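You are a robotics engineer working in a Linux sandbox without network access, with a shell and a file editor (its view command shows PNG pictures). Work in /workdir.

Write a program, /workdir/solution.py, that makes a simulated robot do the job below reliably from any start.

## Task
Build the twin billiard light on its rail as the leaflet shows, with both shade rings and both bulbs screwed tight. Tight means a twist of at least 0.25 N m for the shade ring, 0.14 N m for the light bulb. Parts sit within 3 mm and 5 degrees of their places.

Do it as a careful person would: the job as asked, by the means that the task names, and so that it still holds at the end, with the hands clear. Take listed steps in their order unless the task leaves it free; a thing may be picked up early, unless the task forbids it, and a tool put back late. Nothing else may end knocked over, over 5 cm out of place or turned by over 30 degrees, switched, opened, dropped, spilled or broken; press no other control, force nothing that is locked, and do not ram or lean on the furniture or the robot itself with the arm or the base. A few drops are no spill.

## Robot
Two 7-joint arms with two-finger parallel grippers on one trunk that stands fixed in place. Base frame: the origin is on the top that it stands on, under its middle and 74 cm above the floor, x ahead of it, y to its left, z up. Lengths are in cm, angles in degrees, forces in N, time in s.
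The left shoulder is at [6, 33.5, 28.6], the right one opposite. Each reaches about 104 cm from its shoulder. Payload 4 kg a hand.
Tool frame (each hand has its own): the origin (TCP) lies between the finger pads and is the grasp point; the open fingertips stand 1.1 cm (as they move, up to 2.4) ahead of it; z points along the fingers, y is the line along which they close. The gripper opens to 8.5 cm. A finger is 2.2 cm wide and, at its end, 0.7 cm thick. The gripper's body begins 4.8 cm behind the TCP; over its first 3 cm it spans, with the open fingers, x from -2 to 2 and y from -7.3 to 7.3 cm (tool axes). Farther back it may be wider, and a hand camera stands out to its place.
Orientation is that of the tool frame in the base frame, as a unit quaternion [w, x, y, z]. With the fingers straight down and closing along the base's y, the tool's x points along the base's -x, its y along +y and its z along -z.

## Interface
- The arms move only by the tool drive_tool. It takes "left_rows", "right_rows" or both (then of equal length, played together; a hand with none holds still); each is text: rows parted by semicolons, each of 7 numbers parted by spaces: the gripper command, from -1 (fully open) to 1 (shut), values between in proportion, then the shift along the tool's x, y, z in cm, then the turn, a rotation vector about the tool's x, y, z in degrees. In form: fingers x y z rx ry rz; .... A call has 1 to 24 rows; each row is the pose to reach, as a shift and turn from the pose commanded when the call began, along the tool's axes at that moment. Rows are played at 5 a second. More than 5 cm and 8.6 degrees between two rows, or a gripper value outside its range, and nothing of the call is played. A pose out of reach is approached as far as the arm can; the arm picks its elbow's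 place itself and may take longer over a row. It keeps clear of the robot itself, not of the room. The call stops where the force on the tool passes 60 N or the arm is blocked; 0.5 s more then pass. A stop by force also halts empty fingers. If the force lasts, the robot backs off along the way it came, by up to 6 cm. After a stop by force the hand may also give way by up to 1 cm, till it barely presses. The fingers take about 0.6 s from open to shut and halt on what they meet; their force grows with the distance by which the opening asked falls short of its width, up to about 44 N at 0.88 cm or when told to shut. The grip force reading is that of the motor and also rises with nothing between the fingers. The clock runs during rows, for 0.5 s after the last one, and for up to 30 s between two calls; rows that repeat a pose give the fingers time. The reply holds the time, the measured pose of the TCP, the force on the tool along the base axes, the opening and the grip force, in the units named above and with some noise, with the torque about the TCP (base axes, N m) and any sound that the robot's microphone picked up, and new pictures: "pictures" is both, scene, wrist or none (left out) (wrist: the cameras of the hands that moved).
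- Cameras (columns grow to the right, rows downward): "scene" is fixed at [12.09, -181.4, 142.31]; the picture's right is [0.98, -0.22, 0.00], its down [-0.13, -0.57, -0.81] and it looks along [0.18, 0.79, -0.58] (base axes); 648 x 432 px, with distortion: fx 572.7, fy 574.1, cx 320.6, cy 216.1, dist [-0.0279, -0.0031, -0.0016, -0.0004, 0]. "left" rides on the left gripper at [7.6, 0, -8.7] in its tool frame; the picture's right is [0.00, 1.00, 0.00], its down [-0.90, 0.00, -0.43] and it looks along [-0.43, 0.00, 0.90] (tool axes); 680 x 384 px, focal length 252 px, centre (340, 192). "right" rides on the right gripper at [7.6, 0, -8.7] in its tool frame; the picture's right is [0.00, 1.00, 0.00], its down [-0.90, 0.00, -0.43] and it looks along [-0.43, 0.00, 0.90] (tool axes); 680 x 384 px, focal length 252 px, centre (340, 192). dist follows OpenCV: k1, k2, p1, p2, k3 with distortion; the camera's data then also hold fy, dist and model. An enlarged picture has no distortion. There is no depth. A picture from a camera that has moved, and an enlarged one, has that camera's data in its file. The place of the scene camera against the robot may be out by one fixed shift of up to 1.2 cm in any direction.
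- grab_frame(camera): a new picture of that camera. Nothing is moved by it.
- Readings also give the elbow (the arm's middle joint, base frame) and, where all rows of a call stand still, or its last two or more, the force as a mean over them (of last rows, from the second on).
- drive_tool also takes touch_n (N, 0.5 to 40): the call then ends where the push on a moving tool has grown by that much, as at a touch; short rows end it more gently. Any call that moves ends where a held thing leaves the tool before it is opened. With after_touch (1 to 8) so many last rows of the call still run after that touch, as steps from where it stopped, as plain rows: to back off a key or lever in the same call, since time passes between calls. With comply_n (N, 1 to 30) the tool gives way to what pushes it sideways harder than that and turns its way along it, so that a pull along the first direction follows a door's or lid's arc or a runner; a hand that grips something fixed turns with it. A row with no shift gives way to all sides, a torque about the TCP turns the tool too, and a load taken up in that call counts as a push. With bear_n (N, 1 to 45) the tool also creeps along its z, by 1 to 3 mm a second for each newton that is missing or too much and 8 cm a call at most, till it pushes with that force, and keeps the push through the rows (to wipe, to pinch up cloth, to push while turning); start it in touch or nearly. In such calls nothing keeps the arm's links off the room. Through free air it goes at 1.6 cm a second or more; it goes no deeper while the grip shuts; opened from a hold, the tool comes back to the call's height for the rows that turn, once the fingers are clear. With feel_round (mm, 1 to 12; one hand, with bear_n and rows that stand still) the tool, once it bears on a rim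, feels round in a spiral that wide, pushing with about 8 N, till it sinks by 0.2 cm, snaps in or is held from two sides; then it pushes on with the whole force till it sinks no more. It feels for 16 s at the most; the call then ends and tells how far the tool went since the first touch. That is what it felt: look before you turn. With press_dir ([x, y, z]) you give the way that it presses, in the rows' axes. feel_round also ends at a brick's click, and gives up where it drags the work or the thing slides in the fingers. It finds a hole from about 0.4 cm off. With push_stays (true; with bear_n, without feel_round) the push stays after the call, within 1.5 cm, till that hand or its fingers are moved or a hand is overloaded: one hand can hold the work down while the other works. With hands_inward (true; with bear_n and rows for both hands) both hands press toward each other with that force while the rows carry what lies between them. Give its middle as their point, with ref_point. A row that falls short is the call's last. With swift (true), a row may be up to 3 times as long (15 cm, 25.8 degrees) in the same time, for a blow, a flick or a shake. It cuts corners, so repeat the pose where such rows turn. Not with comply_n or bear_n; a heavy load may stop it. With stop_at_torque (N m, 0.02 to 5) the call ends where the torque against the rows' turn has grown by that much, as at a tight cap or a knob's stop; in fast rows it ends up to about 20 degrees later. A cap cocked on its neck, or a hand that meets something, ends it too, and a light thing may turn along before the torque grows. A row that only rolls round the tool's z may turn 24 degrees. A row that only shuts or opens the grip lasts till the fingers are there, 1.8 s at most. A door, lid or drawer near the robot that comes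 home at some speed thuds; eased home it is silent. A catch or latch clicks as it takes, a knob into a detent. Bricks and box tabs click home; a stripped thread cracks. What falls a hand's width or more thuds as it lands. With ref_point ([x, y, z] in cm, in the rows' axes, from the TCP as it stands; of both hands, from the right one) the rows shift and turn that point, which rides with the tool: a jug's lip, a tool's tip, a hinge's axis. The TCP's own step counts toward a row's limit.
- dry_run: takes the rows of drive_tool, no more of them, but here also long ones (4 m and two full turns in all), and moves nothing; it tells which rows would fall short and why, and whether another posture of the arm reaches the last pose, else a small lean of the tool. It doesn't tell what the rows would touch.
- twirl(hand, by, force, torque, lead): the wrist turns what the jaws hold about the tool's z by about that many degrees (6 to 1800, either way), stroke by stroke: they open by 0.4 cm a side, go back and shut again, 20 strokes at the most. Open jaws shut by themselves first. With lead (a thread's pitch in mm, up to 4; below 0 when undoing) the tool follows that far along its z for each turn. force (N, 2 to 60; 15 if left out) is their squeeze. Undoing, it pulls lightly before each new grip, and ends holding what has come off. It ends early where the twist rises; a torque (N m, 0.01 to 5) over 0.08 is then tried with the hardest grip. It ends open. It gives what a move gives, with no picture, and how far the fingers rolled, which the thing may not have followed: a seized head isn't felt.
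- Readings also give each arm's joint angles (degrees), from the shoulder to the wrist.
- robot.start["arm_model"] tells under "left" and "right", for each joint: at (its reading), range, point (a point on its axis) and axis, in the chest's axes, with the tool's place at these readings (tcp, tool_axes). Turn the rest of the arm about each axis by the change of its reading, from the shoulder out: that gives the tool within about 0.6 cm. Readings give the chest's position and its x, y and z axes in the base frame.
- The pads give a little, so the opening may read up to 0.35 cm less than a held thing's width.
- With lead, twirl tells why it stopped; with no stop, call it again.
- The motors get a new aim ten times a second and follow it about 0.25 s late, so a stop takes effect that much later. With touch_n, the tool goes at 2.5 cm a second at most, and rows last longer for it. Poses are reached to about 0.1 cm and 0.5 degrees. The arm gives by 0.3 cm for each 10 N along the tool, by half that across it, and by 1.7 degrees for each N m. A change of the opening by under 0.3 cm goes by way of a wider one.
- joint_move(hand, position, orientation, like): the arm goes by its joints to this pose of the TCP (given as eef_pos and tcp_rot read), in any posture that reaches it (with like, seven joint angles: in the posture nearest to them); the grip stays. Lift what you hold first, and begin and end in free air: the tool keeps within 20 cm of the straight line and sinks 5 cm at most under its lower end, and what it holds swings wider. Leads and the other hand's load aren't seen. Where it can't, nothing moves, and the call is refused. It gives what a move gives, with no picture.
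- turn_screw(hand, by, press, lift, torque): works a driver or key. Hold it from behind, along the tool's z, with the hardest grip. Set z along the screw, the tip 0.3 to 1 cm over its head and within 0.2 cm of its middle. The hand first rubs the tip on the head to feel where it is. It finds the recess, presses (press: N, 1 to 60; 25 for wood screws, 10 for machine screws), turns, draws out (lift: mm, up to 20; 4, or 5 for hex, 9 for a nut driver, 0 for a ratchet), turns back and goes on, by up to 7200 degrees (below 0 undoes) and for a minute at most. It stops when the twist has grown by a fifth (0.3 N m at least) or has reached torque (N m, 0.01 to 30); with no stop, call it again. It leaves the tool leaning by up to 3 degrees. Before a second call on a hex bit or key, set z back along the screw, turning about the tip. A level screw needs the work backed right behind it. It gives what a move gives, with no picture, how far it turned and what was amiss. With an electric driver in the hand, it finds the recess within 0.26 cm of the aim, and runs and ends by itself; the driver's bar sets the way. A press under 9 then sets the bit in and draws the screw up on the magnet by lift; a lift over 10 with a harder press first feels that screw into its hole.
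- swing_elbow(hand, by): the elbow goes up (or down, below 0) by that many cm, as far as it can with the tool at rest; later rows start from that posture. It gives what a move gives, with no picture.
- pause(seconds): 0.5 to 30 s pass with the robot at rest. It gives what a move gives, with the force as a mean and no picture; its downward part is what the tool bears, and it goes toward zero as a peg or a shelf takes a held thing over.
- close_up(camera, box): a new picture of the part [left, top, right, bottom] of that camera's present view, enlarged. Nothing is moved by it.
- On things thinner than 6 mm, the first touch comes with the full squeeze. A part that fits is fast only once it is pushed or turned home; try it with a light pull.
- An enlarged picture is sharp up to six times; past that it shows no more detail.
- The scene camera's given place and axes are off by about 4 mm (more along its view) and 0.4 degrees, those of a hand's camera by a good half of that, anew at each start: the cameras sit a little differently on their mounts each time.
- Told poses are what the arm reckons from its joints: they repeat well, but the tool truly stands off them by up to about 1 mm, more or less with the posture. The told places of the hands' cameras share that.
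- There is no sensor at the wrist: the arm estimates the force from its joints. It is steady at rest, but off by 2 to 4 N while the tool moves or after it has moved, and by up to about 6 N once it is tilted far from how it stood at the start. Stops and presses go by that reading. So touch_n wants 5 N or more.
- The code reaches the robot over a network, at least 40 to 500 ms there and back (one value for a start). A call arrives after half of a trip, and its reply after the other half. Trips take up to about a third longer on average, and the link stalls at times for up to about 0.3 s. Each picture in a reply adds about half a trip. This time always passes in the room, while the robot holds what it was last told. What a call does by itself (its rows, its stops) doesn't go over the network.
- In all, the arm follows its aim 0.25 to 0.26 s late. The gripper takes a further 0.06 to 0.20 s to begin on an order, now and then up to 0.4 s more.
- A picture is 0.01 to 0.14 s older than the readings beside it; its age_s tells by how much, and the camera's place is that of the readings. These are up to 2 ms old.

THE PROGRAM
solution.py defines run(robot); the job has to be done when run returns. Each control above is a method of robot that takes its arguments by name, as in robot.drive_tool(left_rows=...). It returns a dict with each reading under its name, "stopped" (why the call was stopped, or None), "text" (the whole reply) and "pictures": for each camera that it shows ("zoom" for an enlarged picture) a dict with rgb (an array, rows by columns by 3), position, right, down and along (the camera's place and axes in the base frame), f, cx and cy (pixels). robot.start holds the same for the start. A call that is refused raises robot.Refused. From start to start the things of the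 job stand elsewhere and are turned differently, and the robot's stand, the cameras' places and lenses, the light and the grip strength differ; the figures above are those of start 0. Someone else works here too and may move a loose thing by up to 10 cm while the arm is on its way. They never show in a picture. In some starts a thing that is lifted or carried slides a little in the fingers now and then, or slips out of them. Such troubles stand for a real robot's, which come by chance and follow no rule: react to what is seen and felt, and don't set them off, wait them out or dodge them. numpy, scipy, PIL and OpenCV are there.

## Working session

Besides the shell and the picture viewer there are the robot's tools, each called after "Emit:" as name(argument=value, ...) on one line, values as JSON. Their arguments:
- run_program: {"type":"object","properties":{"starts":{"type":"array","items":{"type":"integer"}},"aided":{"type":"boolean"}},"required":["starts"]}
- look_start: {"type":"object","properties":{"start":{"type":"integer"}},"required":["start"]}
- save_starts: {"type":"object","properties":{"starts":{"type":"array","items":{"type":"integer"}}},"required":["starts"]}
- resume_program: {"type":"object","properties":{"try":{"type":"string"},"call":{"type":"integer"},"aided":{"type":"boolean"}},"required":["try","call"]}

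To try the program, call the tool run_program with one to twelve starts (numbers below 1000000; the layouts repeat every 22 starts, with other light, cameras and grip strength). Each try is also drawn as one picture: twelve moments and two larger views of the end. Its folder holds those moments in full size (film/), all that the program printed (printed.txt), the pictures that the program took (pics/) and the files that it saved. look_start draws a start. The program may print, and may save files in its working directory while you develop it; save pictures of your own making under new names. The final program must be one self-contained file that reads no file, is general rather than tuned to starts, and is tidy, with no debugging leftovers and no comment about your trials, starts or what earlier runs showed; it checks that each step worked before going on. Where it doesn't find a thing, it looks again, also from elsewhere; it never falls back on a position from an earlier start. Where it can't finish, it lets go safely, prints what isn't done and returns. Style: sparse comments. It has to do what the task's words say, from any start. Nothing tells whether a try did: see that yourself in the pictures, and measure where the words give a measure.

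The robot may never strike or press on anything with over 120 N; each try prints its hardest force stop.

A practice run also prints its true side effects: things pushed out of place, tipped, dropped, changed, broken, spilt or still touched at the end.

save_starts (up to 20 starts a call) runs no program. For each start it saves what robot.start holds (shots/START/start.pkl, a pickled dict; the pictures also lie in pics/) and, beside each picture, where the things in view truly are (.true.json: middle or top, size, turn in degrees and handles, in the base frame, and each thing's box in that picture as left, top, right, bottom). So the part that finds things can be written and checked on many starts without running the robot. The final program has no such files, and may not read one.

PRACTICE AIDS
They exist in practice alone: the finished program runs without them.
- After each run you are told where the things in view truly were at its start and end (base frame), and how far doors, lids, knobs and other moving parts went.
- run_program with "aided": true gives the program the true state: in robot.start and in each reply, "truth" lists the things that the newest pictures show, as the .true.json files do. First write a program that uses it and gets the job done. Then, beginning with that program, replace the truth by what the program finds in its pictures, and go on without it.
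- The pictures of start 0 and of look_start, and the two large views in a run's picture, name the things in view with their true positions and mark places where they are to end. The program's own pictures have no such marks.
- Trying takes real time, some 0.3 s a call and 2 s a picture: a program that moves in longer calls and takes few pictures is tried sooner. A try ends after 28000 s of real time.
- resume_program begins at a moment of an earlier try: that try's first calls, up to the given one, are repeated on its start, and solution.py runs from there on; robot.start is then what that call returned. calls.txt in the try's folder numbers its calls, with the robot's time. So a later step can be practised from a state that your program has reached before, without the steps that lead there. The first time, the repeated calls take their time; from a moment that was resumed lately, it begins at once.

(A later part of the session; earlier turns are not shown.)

```bash
cd /workdir && cat src/a_geo.py
```

```text
"""Builds the twin billiard light: collars, gaskets, shades, washers, rings, bulbs."""
from collections import Counter, namedtuple
from contextlib import suppress
from dataclasses import dataclass, field
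from functools import cached_property
from itertools import combinations, compress, product

import cv2
import numpy as np
from numpy.linalg import norm
from scipy.optimize import least_squares
from scipy.spatial.transform import Rotation

UP = np.array([0.0, 0.0, 1.0])
FLAT = np.array([1.0, 1.0, 0.0])
BOARD_TOP, RAIL_TOP, SOCKET_TOP = 1.7, 4.7, 10.7
SOCKET_SPACING = 25.0
SHADE_FLOOR = 5.5
GLOBE_HEIGHT = 5.55
WRIST_LENGTH = 31.0
GRID = 0.5
GOOD_MATCH, SURE_MATCH = 0.55, 0.65
PATIENCE = 14

# stock and seat: height of the underside as laid out and when fitted
Shape = namedtuple("Shape", "radius bore height stock seat")
SHAPES = {
    "collar": Shape(2.9, 2.17, 3.8, 1.7, 4.7),
    "gasket": Shape(2.9, 2.05, 0.5, 4.1, 8.5),
    "shade": Shape(10.1, 2.1, 6.0, 1.7, 9.0),
    "washer": Shape(2.9, 2.05, 0.3, 4.1, 9.2),
    "ring": Shape(2.7, 2.08, 1.4, 1.7, 9.5),
    "bulb": Shape(2.27, 0.0, 7.8, 2.1, 8.3),
    "socket": Shape(2.0, 1.36, 6.0, 4.7, 4.7),
    "holder": Shape(2.4, 0.0, 2.6, 1.7, 1.7),
}
ORDER = ("collar", "gasket", "shade", "washer", "ring", "bulb")
REVERSIBLE = ("collar", "gasket", "washer", "ring")
Thread = namedtuple("Thread", "start lead torque")
THREADS = {"ring": Thread(10.5, 2.5, 0.42), "bulb": Thread(9.35, 3.6, 0.28)}
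# Height that a part's underside is lowered to, and under which it may be let go.
INSERTION = {"collar": (4.6, 9.5), "gasket": (10.55, 11.1), "shade": (8.9, 10.2), "washer": (9.9, 10.45),
             "ring": (10.3, 10.8), "bulb": (9.1, 9.9)}
# Rounds of overviews: arm, bearing and distance from its shoulder, lean.
SURVEYS = ([(1, -10, 72, 20), (1, -30, 55, 20), (0, 0, 33, 0), (0, 25, 55, 20), (0, 45, 45, 10)],
           [(0, -15, 55, 20), (0, 30, 72, 20), (1, -45, 45, 10), (1, -25, 65, 10), (1, 10, 55, 20)],
           [(1, -15, 45, 25), (1, -45, 65, 20), (0, 15, 40, 10), (0, 50, 60, 20), (0, 5, 65, 20)])
# Yaw, lean and the socket's place in the tool frame.
CALIBRATION_POSES = ((0, 20, (2, 6, 14)), (-45, 0, (3, -6, 14)), (-90, 0, (0, 0, 5)), (0, 20, (0, 0, 5)),
                     (45, 0, (5, 4, 5)), (90, 0, (0, 0, 5)), (90, 0, (0, 0, 14)))


@dataclass(eq=False)
class Thing:
    kind: str
    foot: np.ndarray
    axis: np.ndarray = field(default_factory=UP.copy)

    @property
    def shape(self):
        return SHAPES[self.kind]

    @property
    def middle(self):
        return self.at(GLOBE_HEIGHT if self.kind == "bulb" else self.shape.height / 2)

    def at(self, height):
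        return self.foot + height * self.axis

    def circle(self, radius, height, count):
        a = unit(np.cross(self.axis, [0.6, 0.8, 0.0]))
        t = np.linspace(0, 2 * np.pi, count, endpoint=False)[:, None]
        return self.at(height) + radius * (np.cos(t) * a + np.sin(t) * np.cross(self.axis, a))

    def hoops(self, margin=0.0):
        radius, height = self.shape.radius, self.shape.height
        profile = {"shade": [(2.1, 0), (SHADE_FLOOR, 0), (7.8, 3), (radius, height)],
                   "bulb": [(1.3, 0.25), (1.45, 2.4), (radius, GLOBE_HEIGHT), (1.8, 6.9), (0.7, 7.7)]}
        return np.array([self.circle(r + margin, h, 32 if radius > 5 else 16)
                         for r, h in profile.get(self.kind, [(radius, 0), (radius, height)])])

    def outline(self, margin=0.0):
        return self.hoops(margin).reshape(-1, 3)

    def facing(self, side):
        """The same thing with its axis toward that side, where either end may be the top."""
        if self.kind in REVERSIBLE and self.axis @ side < 0:
            return Thing(self.kind, self.at(self.shape.height), -self.axis)
        return self

    def move_to(self, other, side=UP):
        other = other.facing(side)
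        self.foot, self.axis = other.foot, other.axis

    def distance(self, points):
        h = (points - self.foot) @ self.axis
        r = np.sqrt(np.maximum(((points - self.foot) ** 2).sum(-1) - h ** 2, 0))
        radius, height = self.shape.radius, self.shape.height
        if self.kind == "shade":
            # The wall counts as thick, so that no path slips through it between two samples.
            inward, upward = unit([height, radius - SHADE_FLOOR])
            over = np.minimum(h, upward * h - inward * (r - SHADE_FLOOR))
            return np.maximum.reduce([over - 0.2, -over - 1.6, r - radius, h - height])
        if self.kind == "bulb":
            return np.minimum(np.hypot(r, h - GLOBE_HEIGHT) - radius, np.maximum.reduce([r - 1.4, h - 4, -h]))
        return np.maximum.reduce([r - radius, h - height, -h])


class Trouble(Exception):
    """A step went wrong and may be tried anew."""


class Lost(Exception):
    """The job can't be finished."""


def unit(v):
    v = np.asarray(v, float)
    return v / np.maximum(norm(v, axis=-1, keepdims=True), 1e-12)


def from_rotvec(v):
    return Rotation.from_rotvec(v, degrees=True).as_matrix()


def rotvec(R):
    return Rotation.from_matrix(R).as_rotvec(degrees=True)


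def turn(axis, degrees):
    return from_rotvec(unit(axis) * degrees)


def tilt(axis):
    return float(np.degrees(np.arccos(np.clip(axis[2], -1, 1))))


def righting(axis):
    return turn(np.cross(axis, UP), tilt(axis))


def apart(a, b):
    return float(norm((a - b) * FLAT))


def heading(degrees):
    return np.array([np.cos(np.radians(degrees)), np.sin(np.radians(degrees)), 0.0])


def bearing(v):
    return float(np.degrees(np.arctan2(v[1], v[0])))


def level(p, z):
    return np.array([p[0], p[1], z])


def grid(centre, radius):
    steps = np.arange(-radius, radius + GRID, GRID)
    return np.stack([*np.meshgrid(steps, steps, indexing="ij"), np.zeros((len(steps),) * 2)], -1) + centre * FLAT


def standing_poses(thing, radius):
    """Feet and axes of a thing that has been slid by up to `radius`."""
    feet = grid(thing.foot, radius).reshape(-1, 3) + thing.foot[2] * UP
    return feet, thing.axis + 0 * feet


def tool_axes(yaw, lean=0.0):
    """Fingers down, camera on the side `yaw`; `lean` swings the fingertips to that side."""
    x = heading(yaw)
    return np.column_stack([x, np.cross(-UP, x), -UP]) @ turn([0, 1, 0], lean)


class Kinematics:
    def __init__(self, start, side):
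        model = start["arm_model"][side]
        origin, axes = np.array(start["chest position"]), np.array(start["chest axes"])
        self.at = np.array(model["at"])
        self.low, self.high = np.array(model["range"]).T
        self.points = origin + np.array(model["point"]) @ axes
        self.axes = np.array(model["axis"]) @ axes
        self.tcp = origin + np.array(model["tcp"]) @ axes
        self.tool = (np.array(model["tool_axes"]) @ axes).T
        self.shoulder = self.points[1]
        self.roll_sense = np.sign(self.axes[6] @ self.tool[:, 2])

    def forward(self, q):
        R, t, points, axes = np.eye(3), np.zeros(3), [], []
        for point, axis, step in zip(self.points, self.axes, from_rotvec(self.axes * (q - self.at)[:, None])):
            points.append(R @ point + t)
            axes.append(R @ axis)
            t = t + R @ (point - step @ point)
            R = R @ step
        return R @ self.tcp + t, R @ self.tool, np.array(points), np.array(axes)

    def solve(self, p, R):
        """Joint angles with the elbow on top, or None out of reach."""
        wrist = p - WRIST_LENGTH * R[:, 2] - self.shoulder
        q = np.array([bearing(wrist) * np.sign(self.axes[0, 2]), 30, 0, 80, 0, 70, 0.0])
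        free = [0, 1, 3, 4, 5, 6]
        for _ in range(30):
            tcp, tool, points, axes = self.forward(q)
            miss = np.r_[p - tcp, 30 * np.radians(rotvec(R @ tool.T))]
            if norm(miss) < 0.02:
                q = (q + 180) % 360 - 180
                return q if np.all((q > self.low + 1) & (q < self.high - 1)) else None
            J = np.hstack([np.cross(axes, tcp - points), 30 * axes]).T[:, free]
            step = np.degrees(np.linalg.solve(J.T @ J + 0.5 * np.eye(6), J.T @ miss))
            q[free] += step * min(1.0, 25 / np.abs(step).max())
            q[3] = max(q[3], 3.0)
        return None

    def strain(self, p, R):
        """Cost of a pose: a low elbow, a folded or stretched arm, a wound wrist and the other shoulder count."""
        q = self.solve(p, R)
        if q is None:
            return np.inf
        across = apart(p - WRIST_LENGTH * R[:, 2], self.shoulder * [1, -1, 1])
        excess = np.array([(q[1] - 58) / 5, (10 - q[1]) / 7, (q[3] - 138) / 4, (35 - q[3]) / 8, (abs(q[4]) - 90) / 20,
                           (q[5] - 100) / 6, (20 - abs(q[5])) / 8, (-5 - q[5]) / 8, (abs(q[6]) - 100) / 25,
                           (22 - across) / 2.5])
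        return float(np.sum(np.maximum(excess, 0) ** 2) + abs(q[6]) / 150)
```

```bash
cd /workdir && cat src/d_arm.py
```

```text
def finger_reach(opening):
    return float(np.interp(opening, [2.2, 4.4, 5.8, 7.0, 8.5], [2.42, 2.22, 2.0, 1.68, 1.1]))


def hand_points(opening):
    """Points of the fingers, the gripper, its camera and the wrist (tool frame)."""
    half, tip = opening / 2, finger_reach(opening)
    fingers = [(1.1, half, tip), (1.1, half + 0.75, tip), (1.1, half + 1.25, tip - 1), (1.1, half + 1.6, tip - 3),
               (1.4, half + 3.1, tip - 4.3), (1.9, half / 2 + 5.1, tip - 6.3), (1.9, 6.9, -7.8), (2.0, 2.0, -4.8)]
    housings = [(-5.4, 1.7, -8.1), (-5.4, 1.7, -12.2), (6.5, 1.3, -9.0), (9.0, 1.3, -8.0), (9.8, 1.3, -10.3),
                (3.5, 4.6, -13.5), (7.3, 4.6, -13.5), (7.3, 1.5, -13.5), (7.3, 4.6, -16.3)]
    fingers += [(-x, y, z) for x, y, z in fingers]
    core = [(x, 0, z) for x in (-4.2, -3, 3, 4.5, 6, 7.7) for z in (-8.4, -11)]
    wrist = [level(4.0 * heading(a), -z) for a in range(0, 360, 45) for z in range(10, 31, 5)]
    return np.array([(x, side * y, z) for x, y, z in fingers + housings for side in (-1, 1)] + core + wrist)


def hide_hand(view, p, R, gap):
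    half, tip = gap / 2, finger_reach(gap)
    pad = [(1.15, half, tip), (1.15, half + 0.8, tip), (1.15, half, tip - 4), (1.4, half + 1.5, tip - 3)]
    link = [(1.4, half, tip - 3), (1.6, half + 2.4, tip - 3.5), (2.0, half + 3.5, tip - 6), (2.0, 1.0, -6.0)]
    for side in (-1, 1):
        for piece in (pad, link):
            view.hide(p + np.array([(i * x, side * y, z) for x, y, z in piece for i in (-1, 1)]) @ R.T)
    view.hide(p + np.array([(x, y, -4.8) for x in (-9, 2) for y in (-9, 9)]) @ R.T)


class Arm:
    def __init__(self, robot, side):
        self.robot, self.side = robot, side
        self.kin = Kinematics(robot.start, side)
        self.take(robot.start)
        self.opening = 8.5
        self.mount = np.zeros(6)
        picture = self.picture()
        self.lens = dict(picture, position=(picture["position"] - self.p) @ self.R,
                         **{k: picture[k] @ self.R for k in ("right", "down", "along")})

    def take(self, reply):
        def reading(name):
            return np.array(reply[f"{self.side}_{name}"], float)
        self.p, self.q, self.elbow = reading("eef_pos"), reading("joint angles"), reading("elbow")
        self.R = Rotation.from_quat(np.roll(reading("tcp_rot"), -1)).as_matrix()
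        self.gap, self.squeeze = float(reading("finger_gap")), float(reading("finger_force"))
        return reply["stopped"]

    def outward(self, p):
        return bearing(p - self.kin.shoulder)

    def may_face(self, p, R):
        """False where the camera would have to point back at the arm."""
        return R[:, 1] @ heading(self.outward(p) - 90) > -0.55

    def rest_pose(self):
        yaw = 12 if self.side == "left" else -12
        return level(self.kin.shoulder + 42 * heading(yaw), 38), tool_axes(yaw)

    def route(self, p, R, bow):
        """Poses from here to there, bowed by that share toward an easy distance from the shoulder."""
        q = self.kin.solve(p, R)
        if q is None:
            raise Trouble(f"a pose is out of the {self.side} arm's reach")
        # The wrist can't turn without end, so it sets which way round the hand goes.
        swing = self.kin.roll_sense * (self.q[6] - q[6]) + self.outward(p) - self.outward(self.p)
        swing += rotvec(turn(UP, -swing) @ R @ self.R.T)[2]
        remainder = rotvec(self.R.T @ turn(UP, -swing) @ R)
        shares = np.linspace(0, 1, 2 + int(max(apart(p, self.p) / 2.5, abs(swing) / 6, norm(remainder) / 6)))
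        way = self.p + np.outer(shares, p - self.p)
        axes = np.array([turn(UP, s * swing) @ self.R @ from_rotvec(s * remainder) for s in shares])
        out = (way - WRIST_LENGTH * axes[:, :, 2] - self.kin.shoulder) * FLAT
        return way + bow * np.sin(np.pi * shares)[:, None] * (42 * unit(out) - out), axes

    def play(self, rows, **options):
        fingers = np.clip(1 - self.opening / 4.25, -1, 1)
        text = ";".join(" ".join(f"{v:.4f}" for v in (fingers, *row)) for row in rows)
        return self.take(self.robot.drive_tool(**{self.side + "_rows": text}, **options))

    def fingers(self, opening):
        self.opening = opening
        self.play([np.zeros(6)])

    def go(self, *poses, step=4.0, rest=0, **options):
        """Straight lines through the poses; returns why it stopped short, or None."""
        path, p0, R0 = [], self.p, self.R
        for p, R in poses:
            swing = rotvec(R0.T @ R)
            n = max(1, int(np.ceil(max(norm(p - p0) / step, norm(swing) / 7))))
            path += [(p0 + (p - p0) * s, R0 @ from_rotvec(swing * s)) for s in np.arange(1, n + 1) / n]
            p0, R0 = p, R
        path += path[-1:] * rest
        for i in range(0, len(path), 24):
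            leg = path[i:i + 24]
            stopped = self.play([np.r_[(p - self.p) @ self.R, rotvec(self.R.T @ R)] for p, R in leg], **options)
            if stopped or norm(self.p - leg[-1][0]) > 0.9 or norm(rotvec(self.R.T @ leg[-1][1])) > 1.5:
                return stopped or "it fell short"
        return None

    def move(self, *poses, **options):
        stopped = self.go(*poses, **options)
        if stopped:
            raise Trouble(f"the {self.side} arm stopped: {stopped}")

    def settle(self, p, R):
        for _ in range(3):
            if self.go((p, R), step=1.5, rest=1, touch_n=10) or norm(self.p - p) < 0.04:
                break

    def touch(self, p, R, step=0.5, force=9):
        """Feels its way to the pose; true if it met something first."""
        return bool(self.go((p, R), step=step, touch_n=force))

    def reposture(self, p, R):
        orientation = np.roll(Rotation.from_matrix(R).as_quat(), 1)
        self.take(self.robot.joint_move(hand=self.side, position=p.tolist(), orientation=orientation.tolist(),
                                        like=self.kin.solve(p, R).tolist()))

    def untangle(self):
        """Undoes a shoulder or wrist that has turned over, in a high pose where both are nearly straight."""
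        if abs(self.q[2]) > 95 or abs(self.q[4]) > 115:
            p, R = self.rest_pose()
            self.move((level(self.p, max(self.p[2], p[2])), self.R))
            straight = self.kin.forward(np.array([self.kin.solve(p, R)[0], 10, 0, 100, 0, 12, 0]))[:2]
            self.go(straight)
            with suppress(self.robot.Refused):
                self.reposture(*straight)
            self.go((p, R))

    def raise_elbow(self):
        q = self.kin.solve(self.p, self.R)
        sag = 0 if q is None else self.kin.forward(q)[2][3, 2] - self.elbow[2]
        if sag > 1.5:
            self.take(self.robot.swing_elbow(hand=self.side, by=float(sag)))

    def picture(self):
        return self.robot.grab_frame(camera=self.side)["pictures"][self.side]

    def look(self, points=None):
        """A new view from the hand, enlarged round the points if some are given."""
        size = np.array(self.lens["rgb"].shape[1::-1])
        low, high = 0 * size, size
        if points is not None:
            camera = dict(self.lens, position=self.p + self.R @ self.lens["position"],
                          **{k: self.R @ self.lens[k] for k in ("right", "down", "along")})
            uv = View(camera, self.mount).project(points)
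            low, high = np.clip(uv.min(0), 0, size), np.clip(uv.max(0), 0, size)
        if np.all((high - low > 20) & (high - low < 0.9 * size)):
            box = [int(v) for v in (*low, *high)]
            view = View(self.robot.close_up(camera=self.side, box=box)["pictures"]["zoom"], self.mount)
        else:
            view = View(self.picture(), self.mount)
        hide_hand(view, self.p, self.R, self.gap)
        NOTE("look", self, None, view)
        return view

    def calibrate(self, sightings):
        """Fits the camera's mount to (view, point) sightings of one point at a known height; returns that point."""
        marks = [(view.picture, (point - view.eye) @ view.axes) for view, point in sightings]

        def misses(x):
            result = [x[:3] / 0.3, x[3:6] / 0.25, [(x[8] - SOCKET_TOP) / 0.04]]
            for picture, seen in marks:
                view = View(picture, x[:6])
                miss = (x[6:] - view.eye) @ view.axes - seen
                result.append((miss - 0.75 * (miss @ unit(seen)) * unit(seen)) / 0.025)
            return np.concatenate(result)

        x = least_squares(misses, np.r_[self.mount, sightings[0][1]], loss="soft_l1", f_scale=2.0).x
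        LOG("calibrated", self.side, x, np.abs(misses(x)[7:]).max().round(1))
        self.mount = x[:6]
        return x[6:]


class Bench:
    """What stands where."""

    def __init__(self, sockets, parts):
        self.sockets, self.parts = sockets, parts
        spots = [t.foot for t in parts if t.foot[2] > BOARD_TOP + 0.3]
        a, b = (t.foot for t in parts if t.kind == "bulb")
        spots += [(a + b) / 2] if apart(a, b) < 10 else []
        self.holders = [Thing("holder", level(spot, BOARD_TOP)) for spot in spots]
        self.front = np.mean([t.foot for t in parts], 0)

    def rail(self):
        """The rail's middle, its direction and the direction from it to the row of parts."""
        a, b = (s.foot for s in self.sockets)
        middle, along = (a + b) / 2 * FLAT, unit((b - a) * FLAT)
        across = np.cross(along, UP)
        return middle, along, across * np.sign(across @ (self.front - middle))

    def on_rail_axes(self, points):
        middle, along, across = self.rail()
        return (points - middle) @ along, (points - middle) @ across, points[..., 2]

    def ground(self, points):
        u, v, _ = self.on_rail_axes(points)
        return BOARD_TOP * ((abs(u) < 46.3) & (abs(v - 5.4) < 16.8))

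    def distance(self, points, without=()):
        u, v, z = self.on_rail_axes(points)
        rail = np.maximum.reduce([abs(u) - 22, abs(v) - 3.6, z - RAIL_TOP])
        # The leaflet leans back behind the board and behind whatever has rolled there.
        back = min(-12, self.on_rail_axes(np.array([t.middle for t in self.parts]))[1].min() - 4)
        leaflet = np.maximum(0.93 * (v - back + 0.4 * z), z - 29)
        d = np.minimum(rail, leaflet)
        low, high = points.reshape(-1, 3).min(0), points.reshape(-1, 3).max(0)
        for thing in self.sockets + self.parts + self.holders:
            if thing not in without and norm(np.clip(thing.middle, low, high) - thing.middle) < thing.shape.radius + 9:
                d = np.minimum(d, thing.distance(points))
        return d

    def crowding(self, hands, without):
        """Cost of how near things are to sets of hand points; fingertips may come right down to the ground."""
        over_ground, ahead = hands[..., 2] - self.ground(hands), hand_points(0)[:, 2]
        over_ground = np.where(ahead > 2, 20 * over_ground + 2, 3 * over_ground)
        room = np.minimum(self.distance(hands, without) - 0.5 * (ahead < -4), over_ground).min(-1)
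        return np.maximum(2 - room, 0) ** 2 + 30 * np.maximum(0.3 - room, 0) + 200 * np.maximum(-room, 0)

    def hides(self, thing, eye):
        ray = thing.middle + np.arange(2, 20, 0.8)[:, None] * unit(eye - thing.middle)
        return self.distance(ray, [t for t in self.parts if t.kind == thing.kind]).min() < -0.3

    def stack(self, socket):
        return [t for t in self.parts if apart(t.foot, socket.foot) < 0.6 and t.foot[2] < SOCKET_TOP]

    def shift_socket(self, socket, found):
        shift = (found.foot - socket.foot) * FLAT
        for thing in self.stack(socket) + [socket]:
            thing.foot = thing.foot + shift

    def level_off(self, part):
        """Takes a part that is seen nearly flat on the table, board or rail as lying just so."""
        for height in (0.0, BOARD_TOP, RAIL_TOP, part.shape.stock):
            if tilt(part.axis) < (3 if part.kind == "shade" else 8) and abs(part.foot[2] - height) < 0.3:
                part.move_to(Thing(part.kind, level(part.middle, height)))

    def resting_poses(self, part, centre, radius):
        """Feet and axes in which a fallen part may lie round a place."""
        cells = grid(centre, radius + 11)
        heights = np.arange(0, 16, 0.4)
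        solid = self.distance(cells[:, :, None] + heights[:, None] * UP, [part]) < 0.1
        relief = np.maximum((solid * heights).max(2), self.ground(cells))
        before_leaflet = self.on_rail_axes(cells)[1] > min(-21, self.on_rail_axes(centre)[1] - 1)
        rows, columns = np.nonzero(before_leaflet & (norm(cells - centre * FLAT, axis=2) < radius))
        feet, axes = [], []
        for lean in {"shade": range(0, 41, 8), "bulb": (0, 20, 40, 60, 80, 100, 120)}.get(part.kind, range(0, 91, 15)):
            steps = 40 if part.kind == "shade" else 18
            for yaw in np.linspace(0, 360, 1 + int(steps * np.sin(np.radians(lean))), endpoint=False):
                model = Thing(part.kind, np.zeros(3), turn(heading(yaw), lean) @ UP)
                points = model.outline(-0.15) - model.middle
                i, j = np.rint(points[:, :2].T / GRID).astype(int)
                spots = cells[rows, columns]
                low = self.ground(spots + points[points[:, 2].argmin()]) - points[:, 2].min()
                perched = (relief[rows[:, None] + i, columns[:, None] + j] - points[:, 2]).max(1)
                middles = np.vstack([spots + np.outer(low, UP), (spots + np.outer(perched, UP))[perched > low + 0.5]])
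                feet.append(middles - model.middle)
                axes.append(model.axis + 0 * middles)
        return np.vstack(feet), np.vstack(axes)

    def others(self, part):
        return [t for t in self.sockets + self.parts if t is not part]

    def has_room_for(self, found, part):
        """False for a pose that only mirrors something else on the bench."""
        others = self.others(part)
        if any(norm(t.middle - found.middle) < (1.0 if t.kind == part.kind else 0.2) for t in others):
            return False
        if any(apart(found.foot, s.foot) < 1 for s in self.sockets) and found.foot[2] > found.shape.seat - 0.5:
            return True
        core = found.outline(-0.4)
        return min(d.min() for d in [core[:, 2] - self.ground(found.middle) / 2] + [t.distance(core) for t in others]) > -0.6
```

```bash
cd /workdir && cat src/c_view.py; cat ev; cat lg
```

```text
# Circular edges as (radius, height, seen): all round, on the near wall, also from below, or through the bore.
EDGES = {
    "collar": [(2.91, 3.8, "all"), (2.18, 3.8, "all"), (2.06, 3.68, "all"), (2.05, 0.1, "bore"),
               (2.88, 2.57, "wall"), (2.88, 1.21, "wall"), (2.91, 0.05, "wall")],
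    "gasket": [(2.89, 0.5, "all"), (2.05, 0.5, "all"), (2.89, 0.0, "wall"), (2.05, 0.0, "bore")],
    "shade": [(10.12, 5.85, "all"), (9.72, 5.85, "all"), (5.5, 0.22, "bore"), (2.03, 0.22, "bore")],
    "washer": [(2.9, 0.3, "all"), (2.05, 0.3, "all"), (2.9, 0.0, "wall"), (2.05, 0.0, "bore")],
    "ring": [(2.66, 1.4, "all"), (2.13, 1.4, "all"), (2.03, 1.28, "all"), (2.66, 0.0, "wall"), (2.04, 0.1, "bore")],
    "bulb": [(1.28, 0.25, "base"), (1.3, 1.0, "wall"), (1.3, 1.6, "wall"), (1.35, 2.3, "wall")],
    "socket": [(1.36, 5.8, "all"), (1.51, 6.0, "all"), (1.85, 6.0, "all"), (2.0, 5.85, "all")],
}
# Straight stretches of the side, from one (radius, height) to another.
FLANKS = {"collar": [((2.9, 0.3), (2.9, 3.5))], "bulb": [((1.3, 0.4), (1.3, 2.2)), ((1.44, 2.5), (2.02, 4.5))]}
# Circles on which the colour shows, as (radius, height).
FACES = {"collar": [(2.55, 3.8), (2.5, 2.8)], "gasket": [(2.47, 0.5)], "shade": [(9.2, 5.6)], "washer": [(2.47, 0.3)],
         "ring": [(2.39, 1.4)], "socket": [(0.9, 5.8)]}
DIRECTIONS = 12


def ramp(x, low, high):
    return np.clip((x - low) / (high - low), 0, 1)


def dot(a, b):
    return np.einsum("...i,...i", a, b)[..., None]


class View:
    def __init__(self, picture, mount):
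        self.picture = picture
        axes = np.column_stack([picture["right"], picture["down"], picture["along"]])
        self.eye = np.asarray(picture["position"]) + axes @ mount[:3]
        self.axes = axes @ from_rotvec(mount[3:])
        self.f = picture["f"]
        self.middle = np.array([picture["cx"], picture["cy"]]) - 0.5
        # How far each pixel sees before something known is in the way.
        self.range = np.zeros(picture["rgb"].shape[:2], np.float32)
        self.range[2:-2, 2:-2] = np.inf
        self.maps = {}

    def project(self, points):
        d = (points - self.eye) @ self.axes
        return self.middle + self.f * d[..., :2] / np.maximum(d[..., 2:], 0.5)

    def pixels(self, points):
        """Rows and columns of the points, and whether they can be seen."""
        u, v = np.moveaxis(np.rint(self.project(points)).astype(int), -1, 0)
        at = np.clip(v, 0, self.range.shape[0] - 1), np.clip(u, 0, self.range.shape[1] - 1)
        return at, abs(self.depth(points)) < self.range[at]

    def share(self, thing):
        """How much of a thing is in sight."""
        return self.pixels(thing.outline())[1].mean()

    def depth(self, points):
        return (points - self.eye) @ self.axes[:, 2]

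    def hide(self, points):
        cv2.fillConvexPoly(self.range, cv2.convexHull(np.rint(self.project(points)).astype(np.int32)), 0)

    def block(self, things):
        facets = [np.stack([h[1:], h[:-1], np.roll(h[:-1], 1, 1), np.roll(h[1:], 1, 1)], 2).reshape(-1, 4, 3)
                  for h in (thing.hoops() for thing in things)]
        facets = np.vstack(facets)
        corners, depths = np.rint(self.project(facets)).astype(np.int32), self.depth(facets)
        drawn = np.full_like(self.range, np.inf)
        for i in np.argsort(-depths.max(1)):
            if depths[i].min() > 1:
                cv2.fillConvexPoly(drawn, corners[i], float(min(depths[i].max(), depths[i].min() + 2) + 0.8))
        self.range = np.minimum(self.range, drawn)
        return self

    @cached_property
    def channels(self):
        """Logarithms of the brightness, of red over green and of green over blue."""
        grain = float(np.clip(self.f / 500, 0.7, 1.5))
        log = np.log(cv2.GaussianBlur(np.asarray(self.picture["rgb"], np.float32), (0, 0), grain) + 8)
        return np.dstack([log.mean(2), log[..., 0] - log[..., 1], log[..., 1] - log[..., 2]])

    def colour(self, kind):
        if kind not in self.maps:
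            light, red, yellow = np.moveaxis(self.channels, -1, 0)
            if kind == "gasket":
                match = ramp(red - yellow, 0.1, 0.35)
            elif kind == "washer":
                brass = ramp(yellow - red, 0.28, 0.45) * ramp(red, 0.42, 0.32)
                glare = ramp(light, 5.25, 5.4) * cv2.dilate(brass, np.ones((int(self.f / 12),) * 2))
                match = np.maximum(brass, 0.7 * glare)
            elif kind == "socket":
                match = ramp(yellow + red, 0.65, 1.0) * ramp(yellow - red, -0.1, 0.1)
            elif kind == "collar":
                glints = cv2.dilate(light, np.ones((int(self.f / 12),) * 2))
                match = ramp(yellow + red, 0.5, 0.33) * ramp(glints, 4.2, 4.6)
            else:
                match = ramp(yellow + red, 0.5, 0.33) * ramp(light, 3.9, 4.3)
            self.maps[kind] = match
        return self.maps[kind]

    def edges(self, slack):
        """How clearly an edge runs in each direction within `slack` pixels of each pixel."""
        slack = min((0, 1, 2, 3, 5, 7, 10, 14, 20), key=lambda s: abs(s - slack))
        if 0 not in self.maps:
            gx, gy = (cv2.Sobel(self.channels, cv2.CV_32F, i, 1 - i, scale=1 / 8) for i in (1, 0))
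            a, b = (gy * gy - gx * gx).sum(2), -2 * (gx * gy).sum(2)
            strength, angle = np.sqrt(np.hypot(a, b)), np.arctan2(b, a) / 2
            crest = (strength / np.maximum(cv2.dilate(strength, np.ones((3, 3))), 1e-6)) ** 2
            strength = crest * strength ** 2 / (strength ** 2 + max(0.008, 3 * np.percentile(strength, 30)) ** 2)
            steps = np.arange(DIRECTIONS, dtype=np.float32) * np.float32(np.pi / DIRECTIONS)
            self.maps[0] = (255 * strength * np.square(np.cos(angle - steps[:, None, None])) ** 5).astype(np.uint8)
        if slack not in self.maps:
            disc = cv2.getStructuringElement(cv2.MORPH_ELLIPSE, (2 * slack + 1,) * 2)
            self.maps[slack] = np.array([cv2.blur(cv2.dilate(m, disc), (slack + 1 | 1,) * 2) for m in self.maps[0]])
        return self.maps[slack]


def contours(kind, feet, axes, eye, count):
    """For many poses: outline points, their tangents, whether they show, and points on the face."""
    shape = SHAPES[kind]
    feet, axes = feet[:, None], axes[:, None]
    if kind in REVERSIBLE:
        under = dot(eye - feet, axes) < shape.height / 2
        feet, axes = feet + under * shape.height * axes, np.where(under, -axes, axes)
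    rise = dot(eye - feet, axes)
    u = unit(eye - feet - rise * axes)
    v, away = np.cross(axes, u), dot(eye - feet, u)
    phi = ((np.arange(count) + 0.5) * 2 * np.pi / count)[:, None]
    out, along = np.cos(phi) * u + np.sin(phi) * v, np.cos(phi) * v - np.sin(phi) * u
    pieces = []
    for radius, height, seen in EDGES[kind]:
        shows = np.ones_like(out[..., :1], bool)
        if seen in ("wall", "base"):
            shows = (away * np.cos(phi) > radius) | (seen == "base") & (rise < 0)
        elif seen == "bore":
            share = (shape.height - height) / np.maximum(rise - height, 0.01)
            mouth = shape.radius - 0.5 if kind == "shade" else radius
            shows = norm((1 - share) * radius * out + share * away * u, axis=-1, keepdims=True) < mouth
        pieces.append((feet + height * axes + radius * out, along, shows))
    for (low, high), side in product(FLANKS.get(kind, []), (-1, 1)):
        radii, heights = np.linspace(low, high, count // 5).T[..., None]
        flare = (high[0] - low[0]) / (high[1] - low[1])
        cosine = np.clip((low[0] + flare * (rise - low[1])) / np.maximum(away, 0.01), -1, 1)
        normal = cosine * u + side * np.sqrt(1 - cosine ** 2) * v
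        points = feet + heights * axes + radii * normal
        pieces.append((points, axes + flare * normal + 0 * points, abs(cosine) + 0 * radii < 1))
    points, tangents, shows = (np.concatenate(x, 1) for x in zip(*pieces))
    if kind != "bulb":
        return points, tangents, shows[..., 0], np.array([feet + h * axes + r * out for r, h in FACES[kind]])
    globe = feet + GLOBE_HEIGHT * axes
    beside = norm(np.cross(unit(points - eye), globe - eye), axis=-1, keepdims=True) > shape.radius
    shows &= beside | (rise < 0)
    sight, sine = unit(eye - globe), np.minimum(shape.radius / norm(eye - globe, axis=-1, keepdims=True), 1)
    middle = globe + shape.radius * sine * sight
    phi = np.linspace(0, 2 * np.pi, 3 * count, endpoint=False)[:, None]
    disc = shape.radius * np.sqrt(1 - sine ** 2) * (np.cos(phi) * np.cross(v, sight) + np.sin(phi) * v)
    off_neck = dot(middle + disc - globe, axes) > -0.9
    return (np.concatenate([points, middle + disc], 1), np.concatenate([tangents, np.cross(sight, disc)], 1),
            np.concatenate([shows, off_neck], 1)[..., 0], (middle + 0.7 * disc[:, ::3])[None])


def rate(kind, feet, axes, view, slack, count):
    """For many poses, shares of the outline: found within `slack` cm, in sight, and facing the camera."""
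    edges = view.edges(slack * view.f / max(6.0, np.median(view.depth(feet))))
    results = []
    for i in range(0, len(feet), 500):
        points, tangents, shows, face = contours(kind, feet[i:i + 500], axes[i:i + 500], view.eye, count)
        d = view.project(points + 0.01 * tangents) - view.project(points)
        direction = np.rint(np.arctan2(d[..., 1], d[..., 0]) * DIRECTIONS / np.pi).astype(int) % DIRECTIONS
        (at, seen), (on_face, face_seen) = view.pixels(points), view.pixels(face)
        colour = np.max(((view.colour(kind)[on_face] * face_seen).sum(2) + 0.01) / (face_seen.sum(2) + 0.02), 0)
        found = (edges[(direction, *at)] * (shows & seen)).mean(1) / 255 * ramp(colour, -0.1, 0.8)
        results.append([found, (shows & seen).mean(1), shows.mean(1)])
    return np.hstack(results)


def match(thing, views, slack=0.08):
    """The share of its outline that shows as it should."""
    found, seen, facing = sum(rate(thing.kind, thing.foot[None], thing.axis[None], view, max(slack, 25 / view.f), 56)
                              for view in views)[:, 0]
    return float(found / max(seen, 0.6 * facing / np.sqrt(len(views))))


def evidence(kind, feet, axes, views, slack=0.04, count=56):
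    """How much more of the outline shows than would by chance."""
    found, seen, _ = np.mean([rate(kind, np.array(feet), np.array(axes), view, slack, count) for view in views], 0)
    return found - 0.3 * seen


def advantage(thing, other, views):
    return np.subtract(*evidence(thing.kind, [thing.foot, other.foot], [thing.axis, other.axis], views))


def refine(thing, views, shift, lift=0.0, lean=0.0, rounds=12):
    """The best pose within about `shift` cm sideways, `lift` cm up or down and `lean` degrees, and its match."""
    random = np.random.default_rng(0)
    pivot = {"bulb": GLOBE_HEIGHT, "shade": 0.0}.get(thing.kind, thing.shape.height)
    sideways = (thing.circle(1, 0, 4) - thing.foot)[:2]
    spread = np.array([shift, shift, lift, np.radians(lean), np.radians(lean)]) * 0.6

    def poses(x):
        axes = unit(thing.axis + (x * spread)[:, 3:] @ sideways)
        return thing.at(pivot) + (x * spread)[:, :3] - pivot * axes, axes

    best, scatter = np.zeros((1, 5)), np.eye(5)
    for i, slack in enumerate(np.geomspace(np.clip(shift / 3, 0.08, 0.3), 0.015, rounds)):
        count = (200 + 200 * bool(lift) + 200 * bool(lean)) * (int(3 + 0.6 * shift * lean) if i == 0 else 1)
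        x = np.vstack([best, random.choice(best, count) + random.multivariate_normal(np.zeros(5), scatter, count)])
        merit = evidence(thing.kind, *poses(x), views, slack, 24 if i < rounds / 2 else 56)
        best = x[np.argsort(0.0015 * (x ** 2).sum(1) - merit)[:24]]
        scatter = 0.7 * np.cov(best.T) + 0.15 * scatter
    feet, axes = poses(best[:6].mean(0, keepdims=True))
    found = Thing(thing.kind, feet[0], axes[0])
    return found, match(found, views)


def detect(kind, feet, axes, views, count, lift=0.0, lean=0.0):
    """The likeliest of many poses, refined and best first, with their matches."""
    shape = SHAPES[kind]
    middles = feet + axes * (0.7 if kind in ("bulb", "socket") else 0.5) * shape.height
    alive, sightings, merit = np.ones(len(feet), bool), np.zeros(len(feet)), np.zeros(len(feet))
    for view in views:
        size = int(3 * shape.radius * view.f / np.percentile(norm(middles - view.eye, axis=1), 20)) | 1
        at, seen = view.pixels(middles)
        coloured = cv2.blur(view.colour(kind), (size, size))[at] > 0.02
        merit -= 0.06 * (seen & ~coloured)
        sightings += seen & coloured
    for view in views:
        alive &= (merit > -0.1) & (sightings > 0)
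        if alive.any():
            found, seen, _ = rate(kind, feet[alive], axes[alive], view, 0.3, 32 if kind == "shade" else 16)
            merit[alive] += np.maximum(found - 0.4 * seen, -0.07)
    results = []
    while len(results) < count and merit.max() > 0:
        i = merit.argmax()
        rough = Thing(kind, feet[i], axes[i])
        showing = [view for view in views if view.share(rough) > 0.25] or views
        nearest = sorted(showing, key=lambda view: apart(view.eye, feet[i]))[:4 if lift else 2]
        found, score = refine(rough, nearest, 0.6, lift, lean, rounds=7)
        results.append((len(nearest) * evidence(kind, [found.foot], [found.axis], nearest, 0.1)[0], found, score))
        merit[(norm(middles - middles[i], axis=1) < 0.6 * shape.radius) & (axes @ axes[i] > 0.75)] = 0
    return [result[1:] for result in sorted(results, key=lambda result: -result[0])]
#!/bin/bash
# ev run [pattern to leave out]
grep -v '^  ' /workdir/runs/$1/log.txt | grep -Ev "${2:-^zzz}" | sed 's/  */ /g; s/\[ /[/g' | cut -c1-${W:-200}
#!/bin/bash
# lg run pattern before after
grep -m${5:-1} -B${3:-3} -A${4:-8} -- "$2" /workdir/runs/$1/log.txt | sed 's/drive //; s/  */ /g; s/\[ /[/g; s/stopped in //; s/; the commanded pose is now the measured one//; s/array//g' | cut -c1-${W:-230}
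```

```bash
cd /workdir && W=170 ./ev 035_start48 '^(survey|socket|confirm|held|calibrated)' | tail -70
```

```text
FIT 48 collar 1
choose collar left 1.5 [68.34 1.67 5.56] yaw 0 z [0.17 0. -0.98] 5.8 False [29. 60. 0. 55. 6. 56. -32.]
put collar [55.49 13.06 4.7 ]
inspect collar [0.01 -0.05 0.09] 0.84 askew [-0.78 0.72 0.71] 17 0.78 -0.008 ERR [0.03 0.03 0.09] tilt 0/0
FIT 79 collar 0
choose collar right 0.1 [49.33 -17.17 5.4 ] yaw 30 z [0. 0. -1.] 5.8 False [20. 39. 0. 102. 0. 38. 10.]
put collar [37.83 -4.58 4.71]
inspect collar [0.09 0. 0.07] 0.86 askew [0.07 0.02 0.11] 0 0.87 0.006 ERR [-0.05 0. 0.07] tilt 0/0
FIT 111 gasket 0
choose gasket right 18.6 [43.04 -23.61 4.05] yaw 15 z [0. 0. -1.] 5.8 True [14. 35. 0. 118. 0. 27. 1.]
FIT 127 gasket 0
choose gasket right 0.1 [46.39 -17.68 4.17] yaw 30 z [0. 0. -1.] 1.1 False [21. 38. 0. 109. 0. 33. 9.]
put gasket [37.79 -4.52 10.66]
inspect gasket [-0.01 0.09 0.04] 0.91 askew [-0. 0.09 0.07] 2 0.91 0.008 ERR [-0.02 0.02 -0.01] tilt 0/0
FIT 169 gasket 1
choose gasket left 21.0 [74.87 7.98 4.31] yaw -15 z [0.33 -0.09 -0.94] 5.8 True [21. 59. 0. 63. 3. 38. -8.]
FIT 186 gasket 1
choose gasket left 0.2 [65.25 7.85 4.17] yaw -30 z [0. 0. -1.] 1.1 False [23. 60. 0. 57. 0. 63. 7.]
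put gasket [55.44 13.05 10.63]
inspect gasket [0.09 -0.02 0.01] 0.89 askew [0.1 -0.01 0.07] 3 0.89 0.006 ERR [-0. -0.05 -0.04] tilt 0/0
FIT 215 shade 1
choose shade left 1.6 [62.64 26.32 6.45] yaw -70 z [0.57 0.21 -0.79] 0.27 False [18. 42. 0. 114. 106. 23. -50.]
put shade [55.46 13.08 8.98]
inspect shade [-0. -0.01 0.02] 0.82 askew [-0.01 -0.01 0.02] 0 0.82 -0.001 ERR [-0.01 -0.02 0.02] tilt 1/0
FIT 246 shade 0
choose shade right 0.9 [26.3 -27.85 6.45] yaw 30 z [-0.3 0.53 -0.79] 0.27 False [-21. 38. 0. 131. -32. 46. 80.]
put shade [37.86 -4.56 8.95]
inspect shade [0.07 -0. 0.03] 0.84 askew [0.07 -0. 0.03] 0 0.84 -0.0 ERR [-0.01 0. 0.03] tilt 0/0
FIT 277 ring 1
choose ring left 7.5 [87.25 20.84 4.29] yaw 0 z [0.5 0. -0.87] 5.4 False [10. 67. 0. 49. 9. 34. -17.]
FORCED SLIP ring 8
TROUBLE the left arm stopped: the held thing left the tool
search ring [75.25 18.22 0. ] [([77.9, 19.0, 3.6], 33, 0.77), ([77.9, 19.0, 3.6], 33, 0.76), ([77.9, 19.0, 3.7], 33, 0.76)] TRUE [77.8 19. 3.7] tilt 31
closer ring [77.85 18.96 3.67] [-0.29 0.44 0.85] 0.89 ERR [0.05 -0.04 -0.03] tilt 32/31
FIT 310 ring 1
choose ring left 5.2 [77.38 19.67 5.05] yaw -39 z [0.29 -0.44 -0.85] 5.4 False [-0. 60. 0. 64. -39. 44. 68.]
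FORCED SLIP ring 9
TROUBLE the left arm stopped: the held thing left the tool
search ring [61.18 16.51 0. ] [([68.1, 17.3, 2.5], 2, 0.79), ([68.1, 17.5, 3.1], 41, 0.68), ([77.4, 8.1, 5.0], 45, 0.73)] TRUE [68.1 17.3 2.4] tilt 180
closer ring [68.12 17.3 2.42] [0. -0. 1.] 0.88 ERR [0.02 -0. 0.02] tilt 0/180
FIT 340 ring 1
choose ring left 15.4 [68.39 17.76 4.26] yaw 60 z [-0.17 -0.3 -0.94] 5.4 False [5. 67. 0. 45. -19. 78. -60.]
shade check 0.46
put ring [55.48 13.09 11.22]
shade check 0.49
put ring [55.49 13.11 10.51]
inspect ring [0. -0.03 0.04] 0.85 askew [0.01 -0.03 0.05] 2 0.86 0.001 ERR [0.02 -0.02 0.04] tilt 1/180
FIT 389 ring 0
choose ring right 0.8 [30.4 -36.36 4.1 ] yaw 0 z [-0.09 0. -1. ] 5.4 False [-7. 29. 0. 138. 2. 18. 5.]
FORCED SLIP ring 0
TROUBLE the right arm stopped: the held thing left the tool
search ring [30.27 -34. 0. ] [([30.0, -36.3, 2.4], 2, 0.71), ([30.0, -36.3, 2.4], 2, 0.71), ([30.0, -36.3, 2.4], 4, 0.69)] TRUE [30.1 -36.3 2.4] tilt 0
closer ring [30.03 -36.32 2.38] [-0.01 -0. 1. ] 0.88 ERR [-0.07 -0.02 -0.02] tilt 1/0
FIT 420 ring 0
choose ring right 3.9 [30.13 -36.26 4.1 ] yaw 30 z [-0.08 -0.04 -1. ] 5.4 False [-4. 28. 0. 140. 10. 17. 25.]
FORCED SLIP ring 4
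TROUBLE the right arm stopped: the held thing left the tool
search ring [31.12 -29.19 0. ] [([30.9, -32.2, 2.4], 2, 0.69), ([30.9, -32.2, 2.4], 2, 0.69), ([30.9, -32.2, 2.4], 1, 0.69)] TRUE [30.9 -32.3 2.4] tilt 0
closer ring [30.86 -32.24 2.36] [0. -0.01 1. ] 0.88 ERR [-0.04 0.06 -0.04] tilt 0/0
FIT 451 ring 0
choose ring right 6.4 [30.97 -32.21 4.1 ] yaw 15 z [-0.08 -0.02 -1. ] 5.4 False [3. 29. 0. 138. 3. 19. 9.]
shade check 0.92
put ring [37.81 -4.55 10.51]
inspect ring [-0.11 -0.06 -0.13] 0.91 askew [-0.09 -0.07 -0.13] 1 0.9 -0.002 ERR [-0.19 -0.06 -0.13] tilt 1/0
```

```bash
cd /workdir && cat src/spy.py; cat dev/slip.py; cat /tmp/plan.py
```

```text
import pickle, time
np.set_printoptions(precision=2, suppress=True, linewidth=200)
_LOG = open('log.txt', 'w')
NAMES = {'ribbed lamp collar': 'collar', 'shade gasket': 'gasket', 'lamp shade': 'shade', 'brass washer': 'washer', 'shade ring': 'ring', 'light bulb': 'bulb'}
def LOG(*a):
    print(*a, file=_LOG, flush=True)
class Spy:
    def __init__(s, robot):
        s.r = robot; s.start = robot.start; s.Refused = robot.Refused; s.n = 0; s.truth = robot.start.get('truth') or []; s.notes = []; s.old = set(); s.job = None
    def __getattr__(s, name):
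        f = getattr(s.r, name)
        def call(**k):
            s.n += 1
            try: r = f(**k)
            except s.Refused as e:
                LOG(s.n, name, 'REFUSED', e); raise
            s.truth = r.get('truth') or []
            side = k.get('hand') or ('left' if 'left_rows' in k else 'right' if 'right_rows' in k else None)
            new = []
            for t in s.truth:
                key = (NAMES.get(t['name'], t['name'][-6:]), tuple(t['centre']), t.get('tilt'))
                if key not in s.old: s.old.add(key); new.append(key)
            if side:
                p = np.array(r[side + '_eef_pos']); R = Rotation.from_quat(np.roll(r[side + '_tcp_rot'], -1)).as_matrix()
                rel = [f"IN {(np.array(c) - p) @ R}" for n, c, _ in new if s.job and s.job.hold and n == s.job.hold.part.kind and norm(np.array(c) - p) < 14]
                LOG(f"  {s.n} t{r['clock']:.0f} {name[:5]} {side[0]}", p, 'q', np.round(r[side + '_joint angles']).astype(int), 'F', np.round(r[side + '_contact_force']).astype(int), 'g', r[side + '_finger_gap'], r[side + '_finger_force'], r.get('fingers rolled', ''), ('STOP ' + r['stopped']) if r['stopped'] else '', *[l for l in r['text'].split('\n') if 'sound' in l], *new[:3], *rel)
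            elif new: LOG(f"  {s.n} {name[:5]}", *new)
            return r
        return call
def true_things(kind):
    out = []
    for t in SPY.truth:
        if NAMES.get(t['name']) == kind: out.append((np.array(t['centre'], float), t.get('tilt', 0)))
        if kind == 'socket' and t['name'] == 'light rail':
            out += [(level(np.array(t['centre']) + s * 12.5 * heading(t['yaw']), 7.7), 0) for s in (-1, 1)]
    return out
def ERR(thing):
    T = true_things(thing.kind); c = thing.at(thing.shape.height / 2)
    if not T: return ''
    t, tl = min(T, key=lambda t: norm(t[0] - c))
    return f'ERR {c - t} tilt {tilt(thing.axis):.0f}/{tl}' if norm(c - t) < 1 else f'TRUE {t} tilt {tl}'
def _state(self):
    b = self.bench
    if not b or self.todo[0][1] is None: return None
    T = b.sockets + b.parts + b.holders
    return dict(things=[(t.kind, t.foot.tolist(), t.axis.tolist()) for t in T], front=b.front.tolist(), todo=[(T.index(p), T.index(s)) for p, s in self.todo], arm=self.arms.index(self.arm),
        arms=[dict(mount=a.mount.tolist(), opening=float(a.opening)) for a in self.arms])
def NOTE(tag, arm, thing, view, **more):
    import sys
    f = sys._getframe(2)
    SPY.notes.append(dict(tag=tag, by=f.f_code.co_name, n=SPY.n, side=arm.side, p=arm.p, R=arm.R, gap=arm.gap, mount=arm.mount.copy(), state=_state(SPY.job),
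        pic=view and {k: v for k, v in view.picture.items() if k != 'rgb'}, truth=SPY.truth, **more))
    pickle.dump(SPY.notes, open('notes.pkl', 'wb'))
_adv0 = Job.advance
_states = {}
def _adv1(self, part, socket):
    _states[SPY.n] = _state(self)
    pickle.dump(_states, open('states.pkl', 'wb'))
    LOG('FIT', SPY.n, part.kind, self.bench.sockets.index(socket))
    return _adv0(self, part, socket)
Job.advance = _adv1
def _resume(self):
    T = [Thing(k, np.array(f), np.array(a)) for k, f, a in STATE['things']]
    self.bench = b = Bench(T[:2], T[2:14]); b.holders = T[14:]; b.front = np.array(STATE['front'])
    self.todo = [(T[i], T[j]) for i, j in STATE['todo']][:STATE['count']]; self.arm = self.arms[STATE['arm']]
    for a, d in zip(self.arms, STATE['arms']):
        for k, v in d.items(): setattr(a, k, np.array(v) if isinstance(v, list) else v)
    SPY.n += STATE['n']
_run = run
_init = Job.__init__
def _init2(self, robot):
    _init(self, robot); SPY.job = self
Job.__init__ = _init2
def run(robot):
    global SPY
    SPY = Spy(robot)
    _run(SPY)
# practice only: opens the fingers during a carry
_ID={(12, -181, 142): 0, (77, -42, 144): 1, (31, -121, 137): 2, (105, 8, 99): 3, (119, -4, 91): 4, (78, -12, 112): 5, (111, 4, 97): 6, (39, -85, 121): 7, (112, -2, 96): 8, (86, 2, 110): 9, (54, -96, 41): 10, (26, -51, 98): 11, (46, -103, 104): 12, (117, 5, 90): 13, (19, -112, 89): 14, (122, -14, 87): 15, (31, -141, 120): 16, (46, -133, 123): 17, (120, -4, 92): 18, (39, -141, 120): 19, (64, -79, 80): 20, (78, -33, 110): 21}
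_SL={}
def _scen():
    i=_ID.get(tuple(round(x) for x in SPY.start['pictures']['scene']['position']),0) if 'scene' in (SPY.start.get('pictures') or {}) else 0
    if 'rng' not in _SL: _SL['rng']=np.random.default_rng(i+SEED)
    return PLAN[i%len(PLAN)]
_play=Arm.play
def _play2(self, rows, **o):
    import sys
    h=SPY.job and SPY.job.hold
    if h and h.part.kind in _scen() and len(rows)>3 and sys._getframe(3).f_code.co_name=='travel' and sys._getframe(4).f_code.co_name=='approach' and _SL.get(id(h.part),0)<TIMES:
        _SL[id(h.part)]=_SL.get(id(h.part),0)+1
        k=int(_SL['rng'].integers(0,len(rows)-1))
        f=np.clip(1-self.opening/4.25,-1,1); g=np.clip(1-(self.gap+0.6)/4.25,-1,1)
        rows=(list(rows)+[rows[-1]]*3)[:k+3]
        text=";".join(" ".join(f"{v:.4f}" for v in (f if i<k else g,*row)) for i,row in enumerate(rows))
        LOG('FORCED SLIP',h.part.kind,k)
        self.take(self.robot.drive_tool(**{self.side+"_rows":text}))
        _play(self,[np.zeros(6)])
        self.robot.grab_frame(camera='scene')
        return "the held thing left the tool"
    return _play(self,rows,**o)
Arm.play=_play2
_adv=Job.advance
def _adv2(self,part,socket,**a):
    if (part.kind=="bulb" or part.kind=="ring" and "bulb" not in _scen()) and part in self.offered and apart(part.foot,socket.foot)<0.6 and part.foot[2]<SOCKET_TOP+0.1 and tilt(part.axis)<6: return True
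    return _adv(self,part,socket,**a)
Job.advance=_adv2
_prep=Job.prepare
def _prep2(self):
    _prep(self); s=_scen(); last=max(ORDER.index(k) for k in s if k in ORDER)
    self.todo=[(p,k) for p,k in self.todo if ORDER.index(p.kind)<=last and (p.kind in s or 'bulb' in s or p.kind in ('collar','gasket','shade'))]
Job.prepare=_prep2
PATIENCE=11
SEED=400; TIMES=2
PLAN=[('bulb',),('bulb',),('bulb',),('bulb',),('washer',),('washer',),('washer','collar'),('collar','gasket'),('ring',),('shade','ring'),('gasket','washer'),('forget','collar','gasket','shade','washer')]
```

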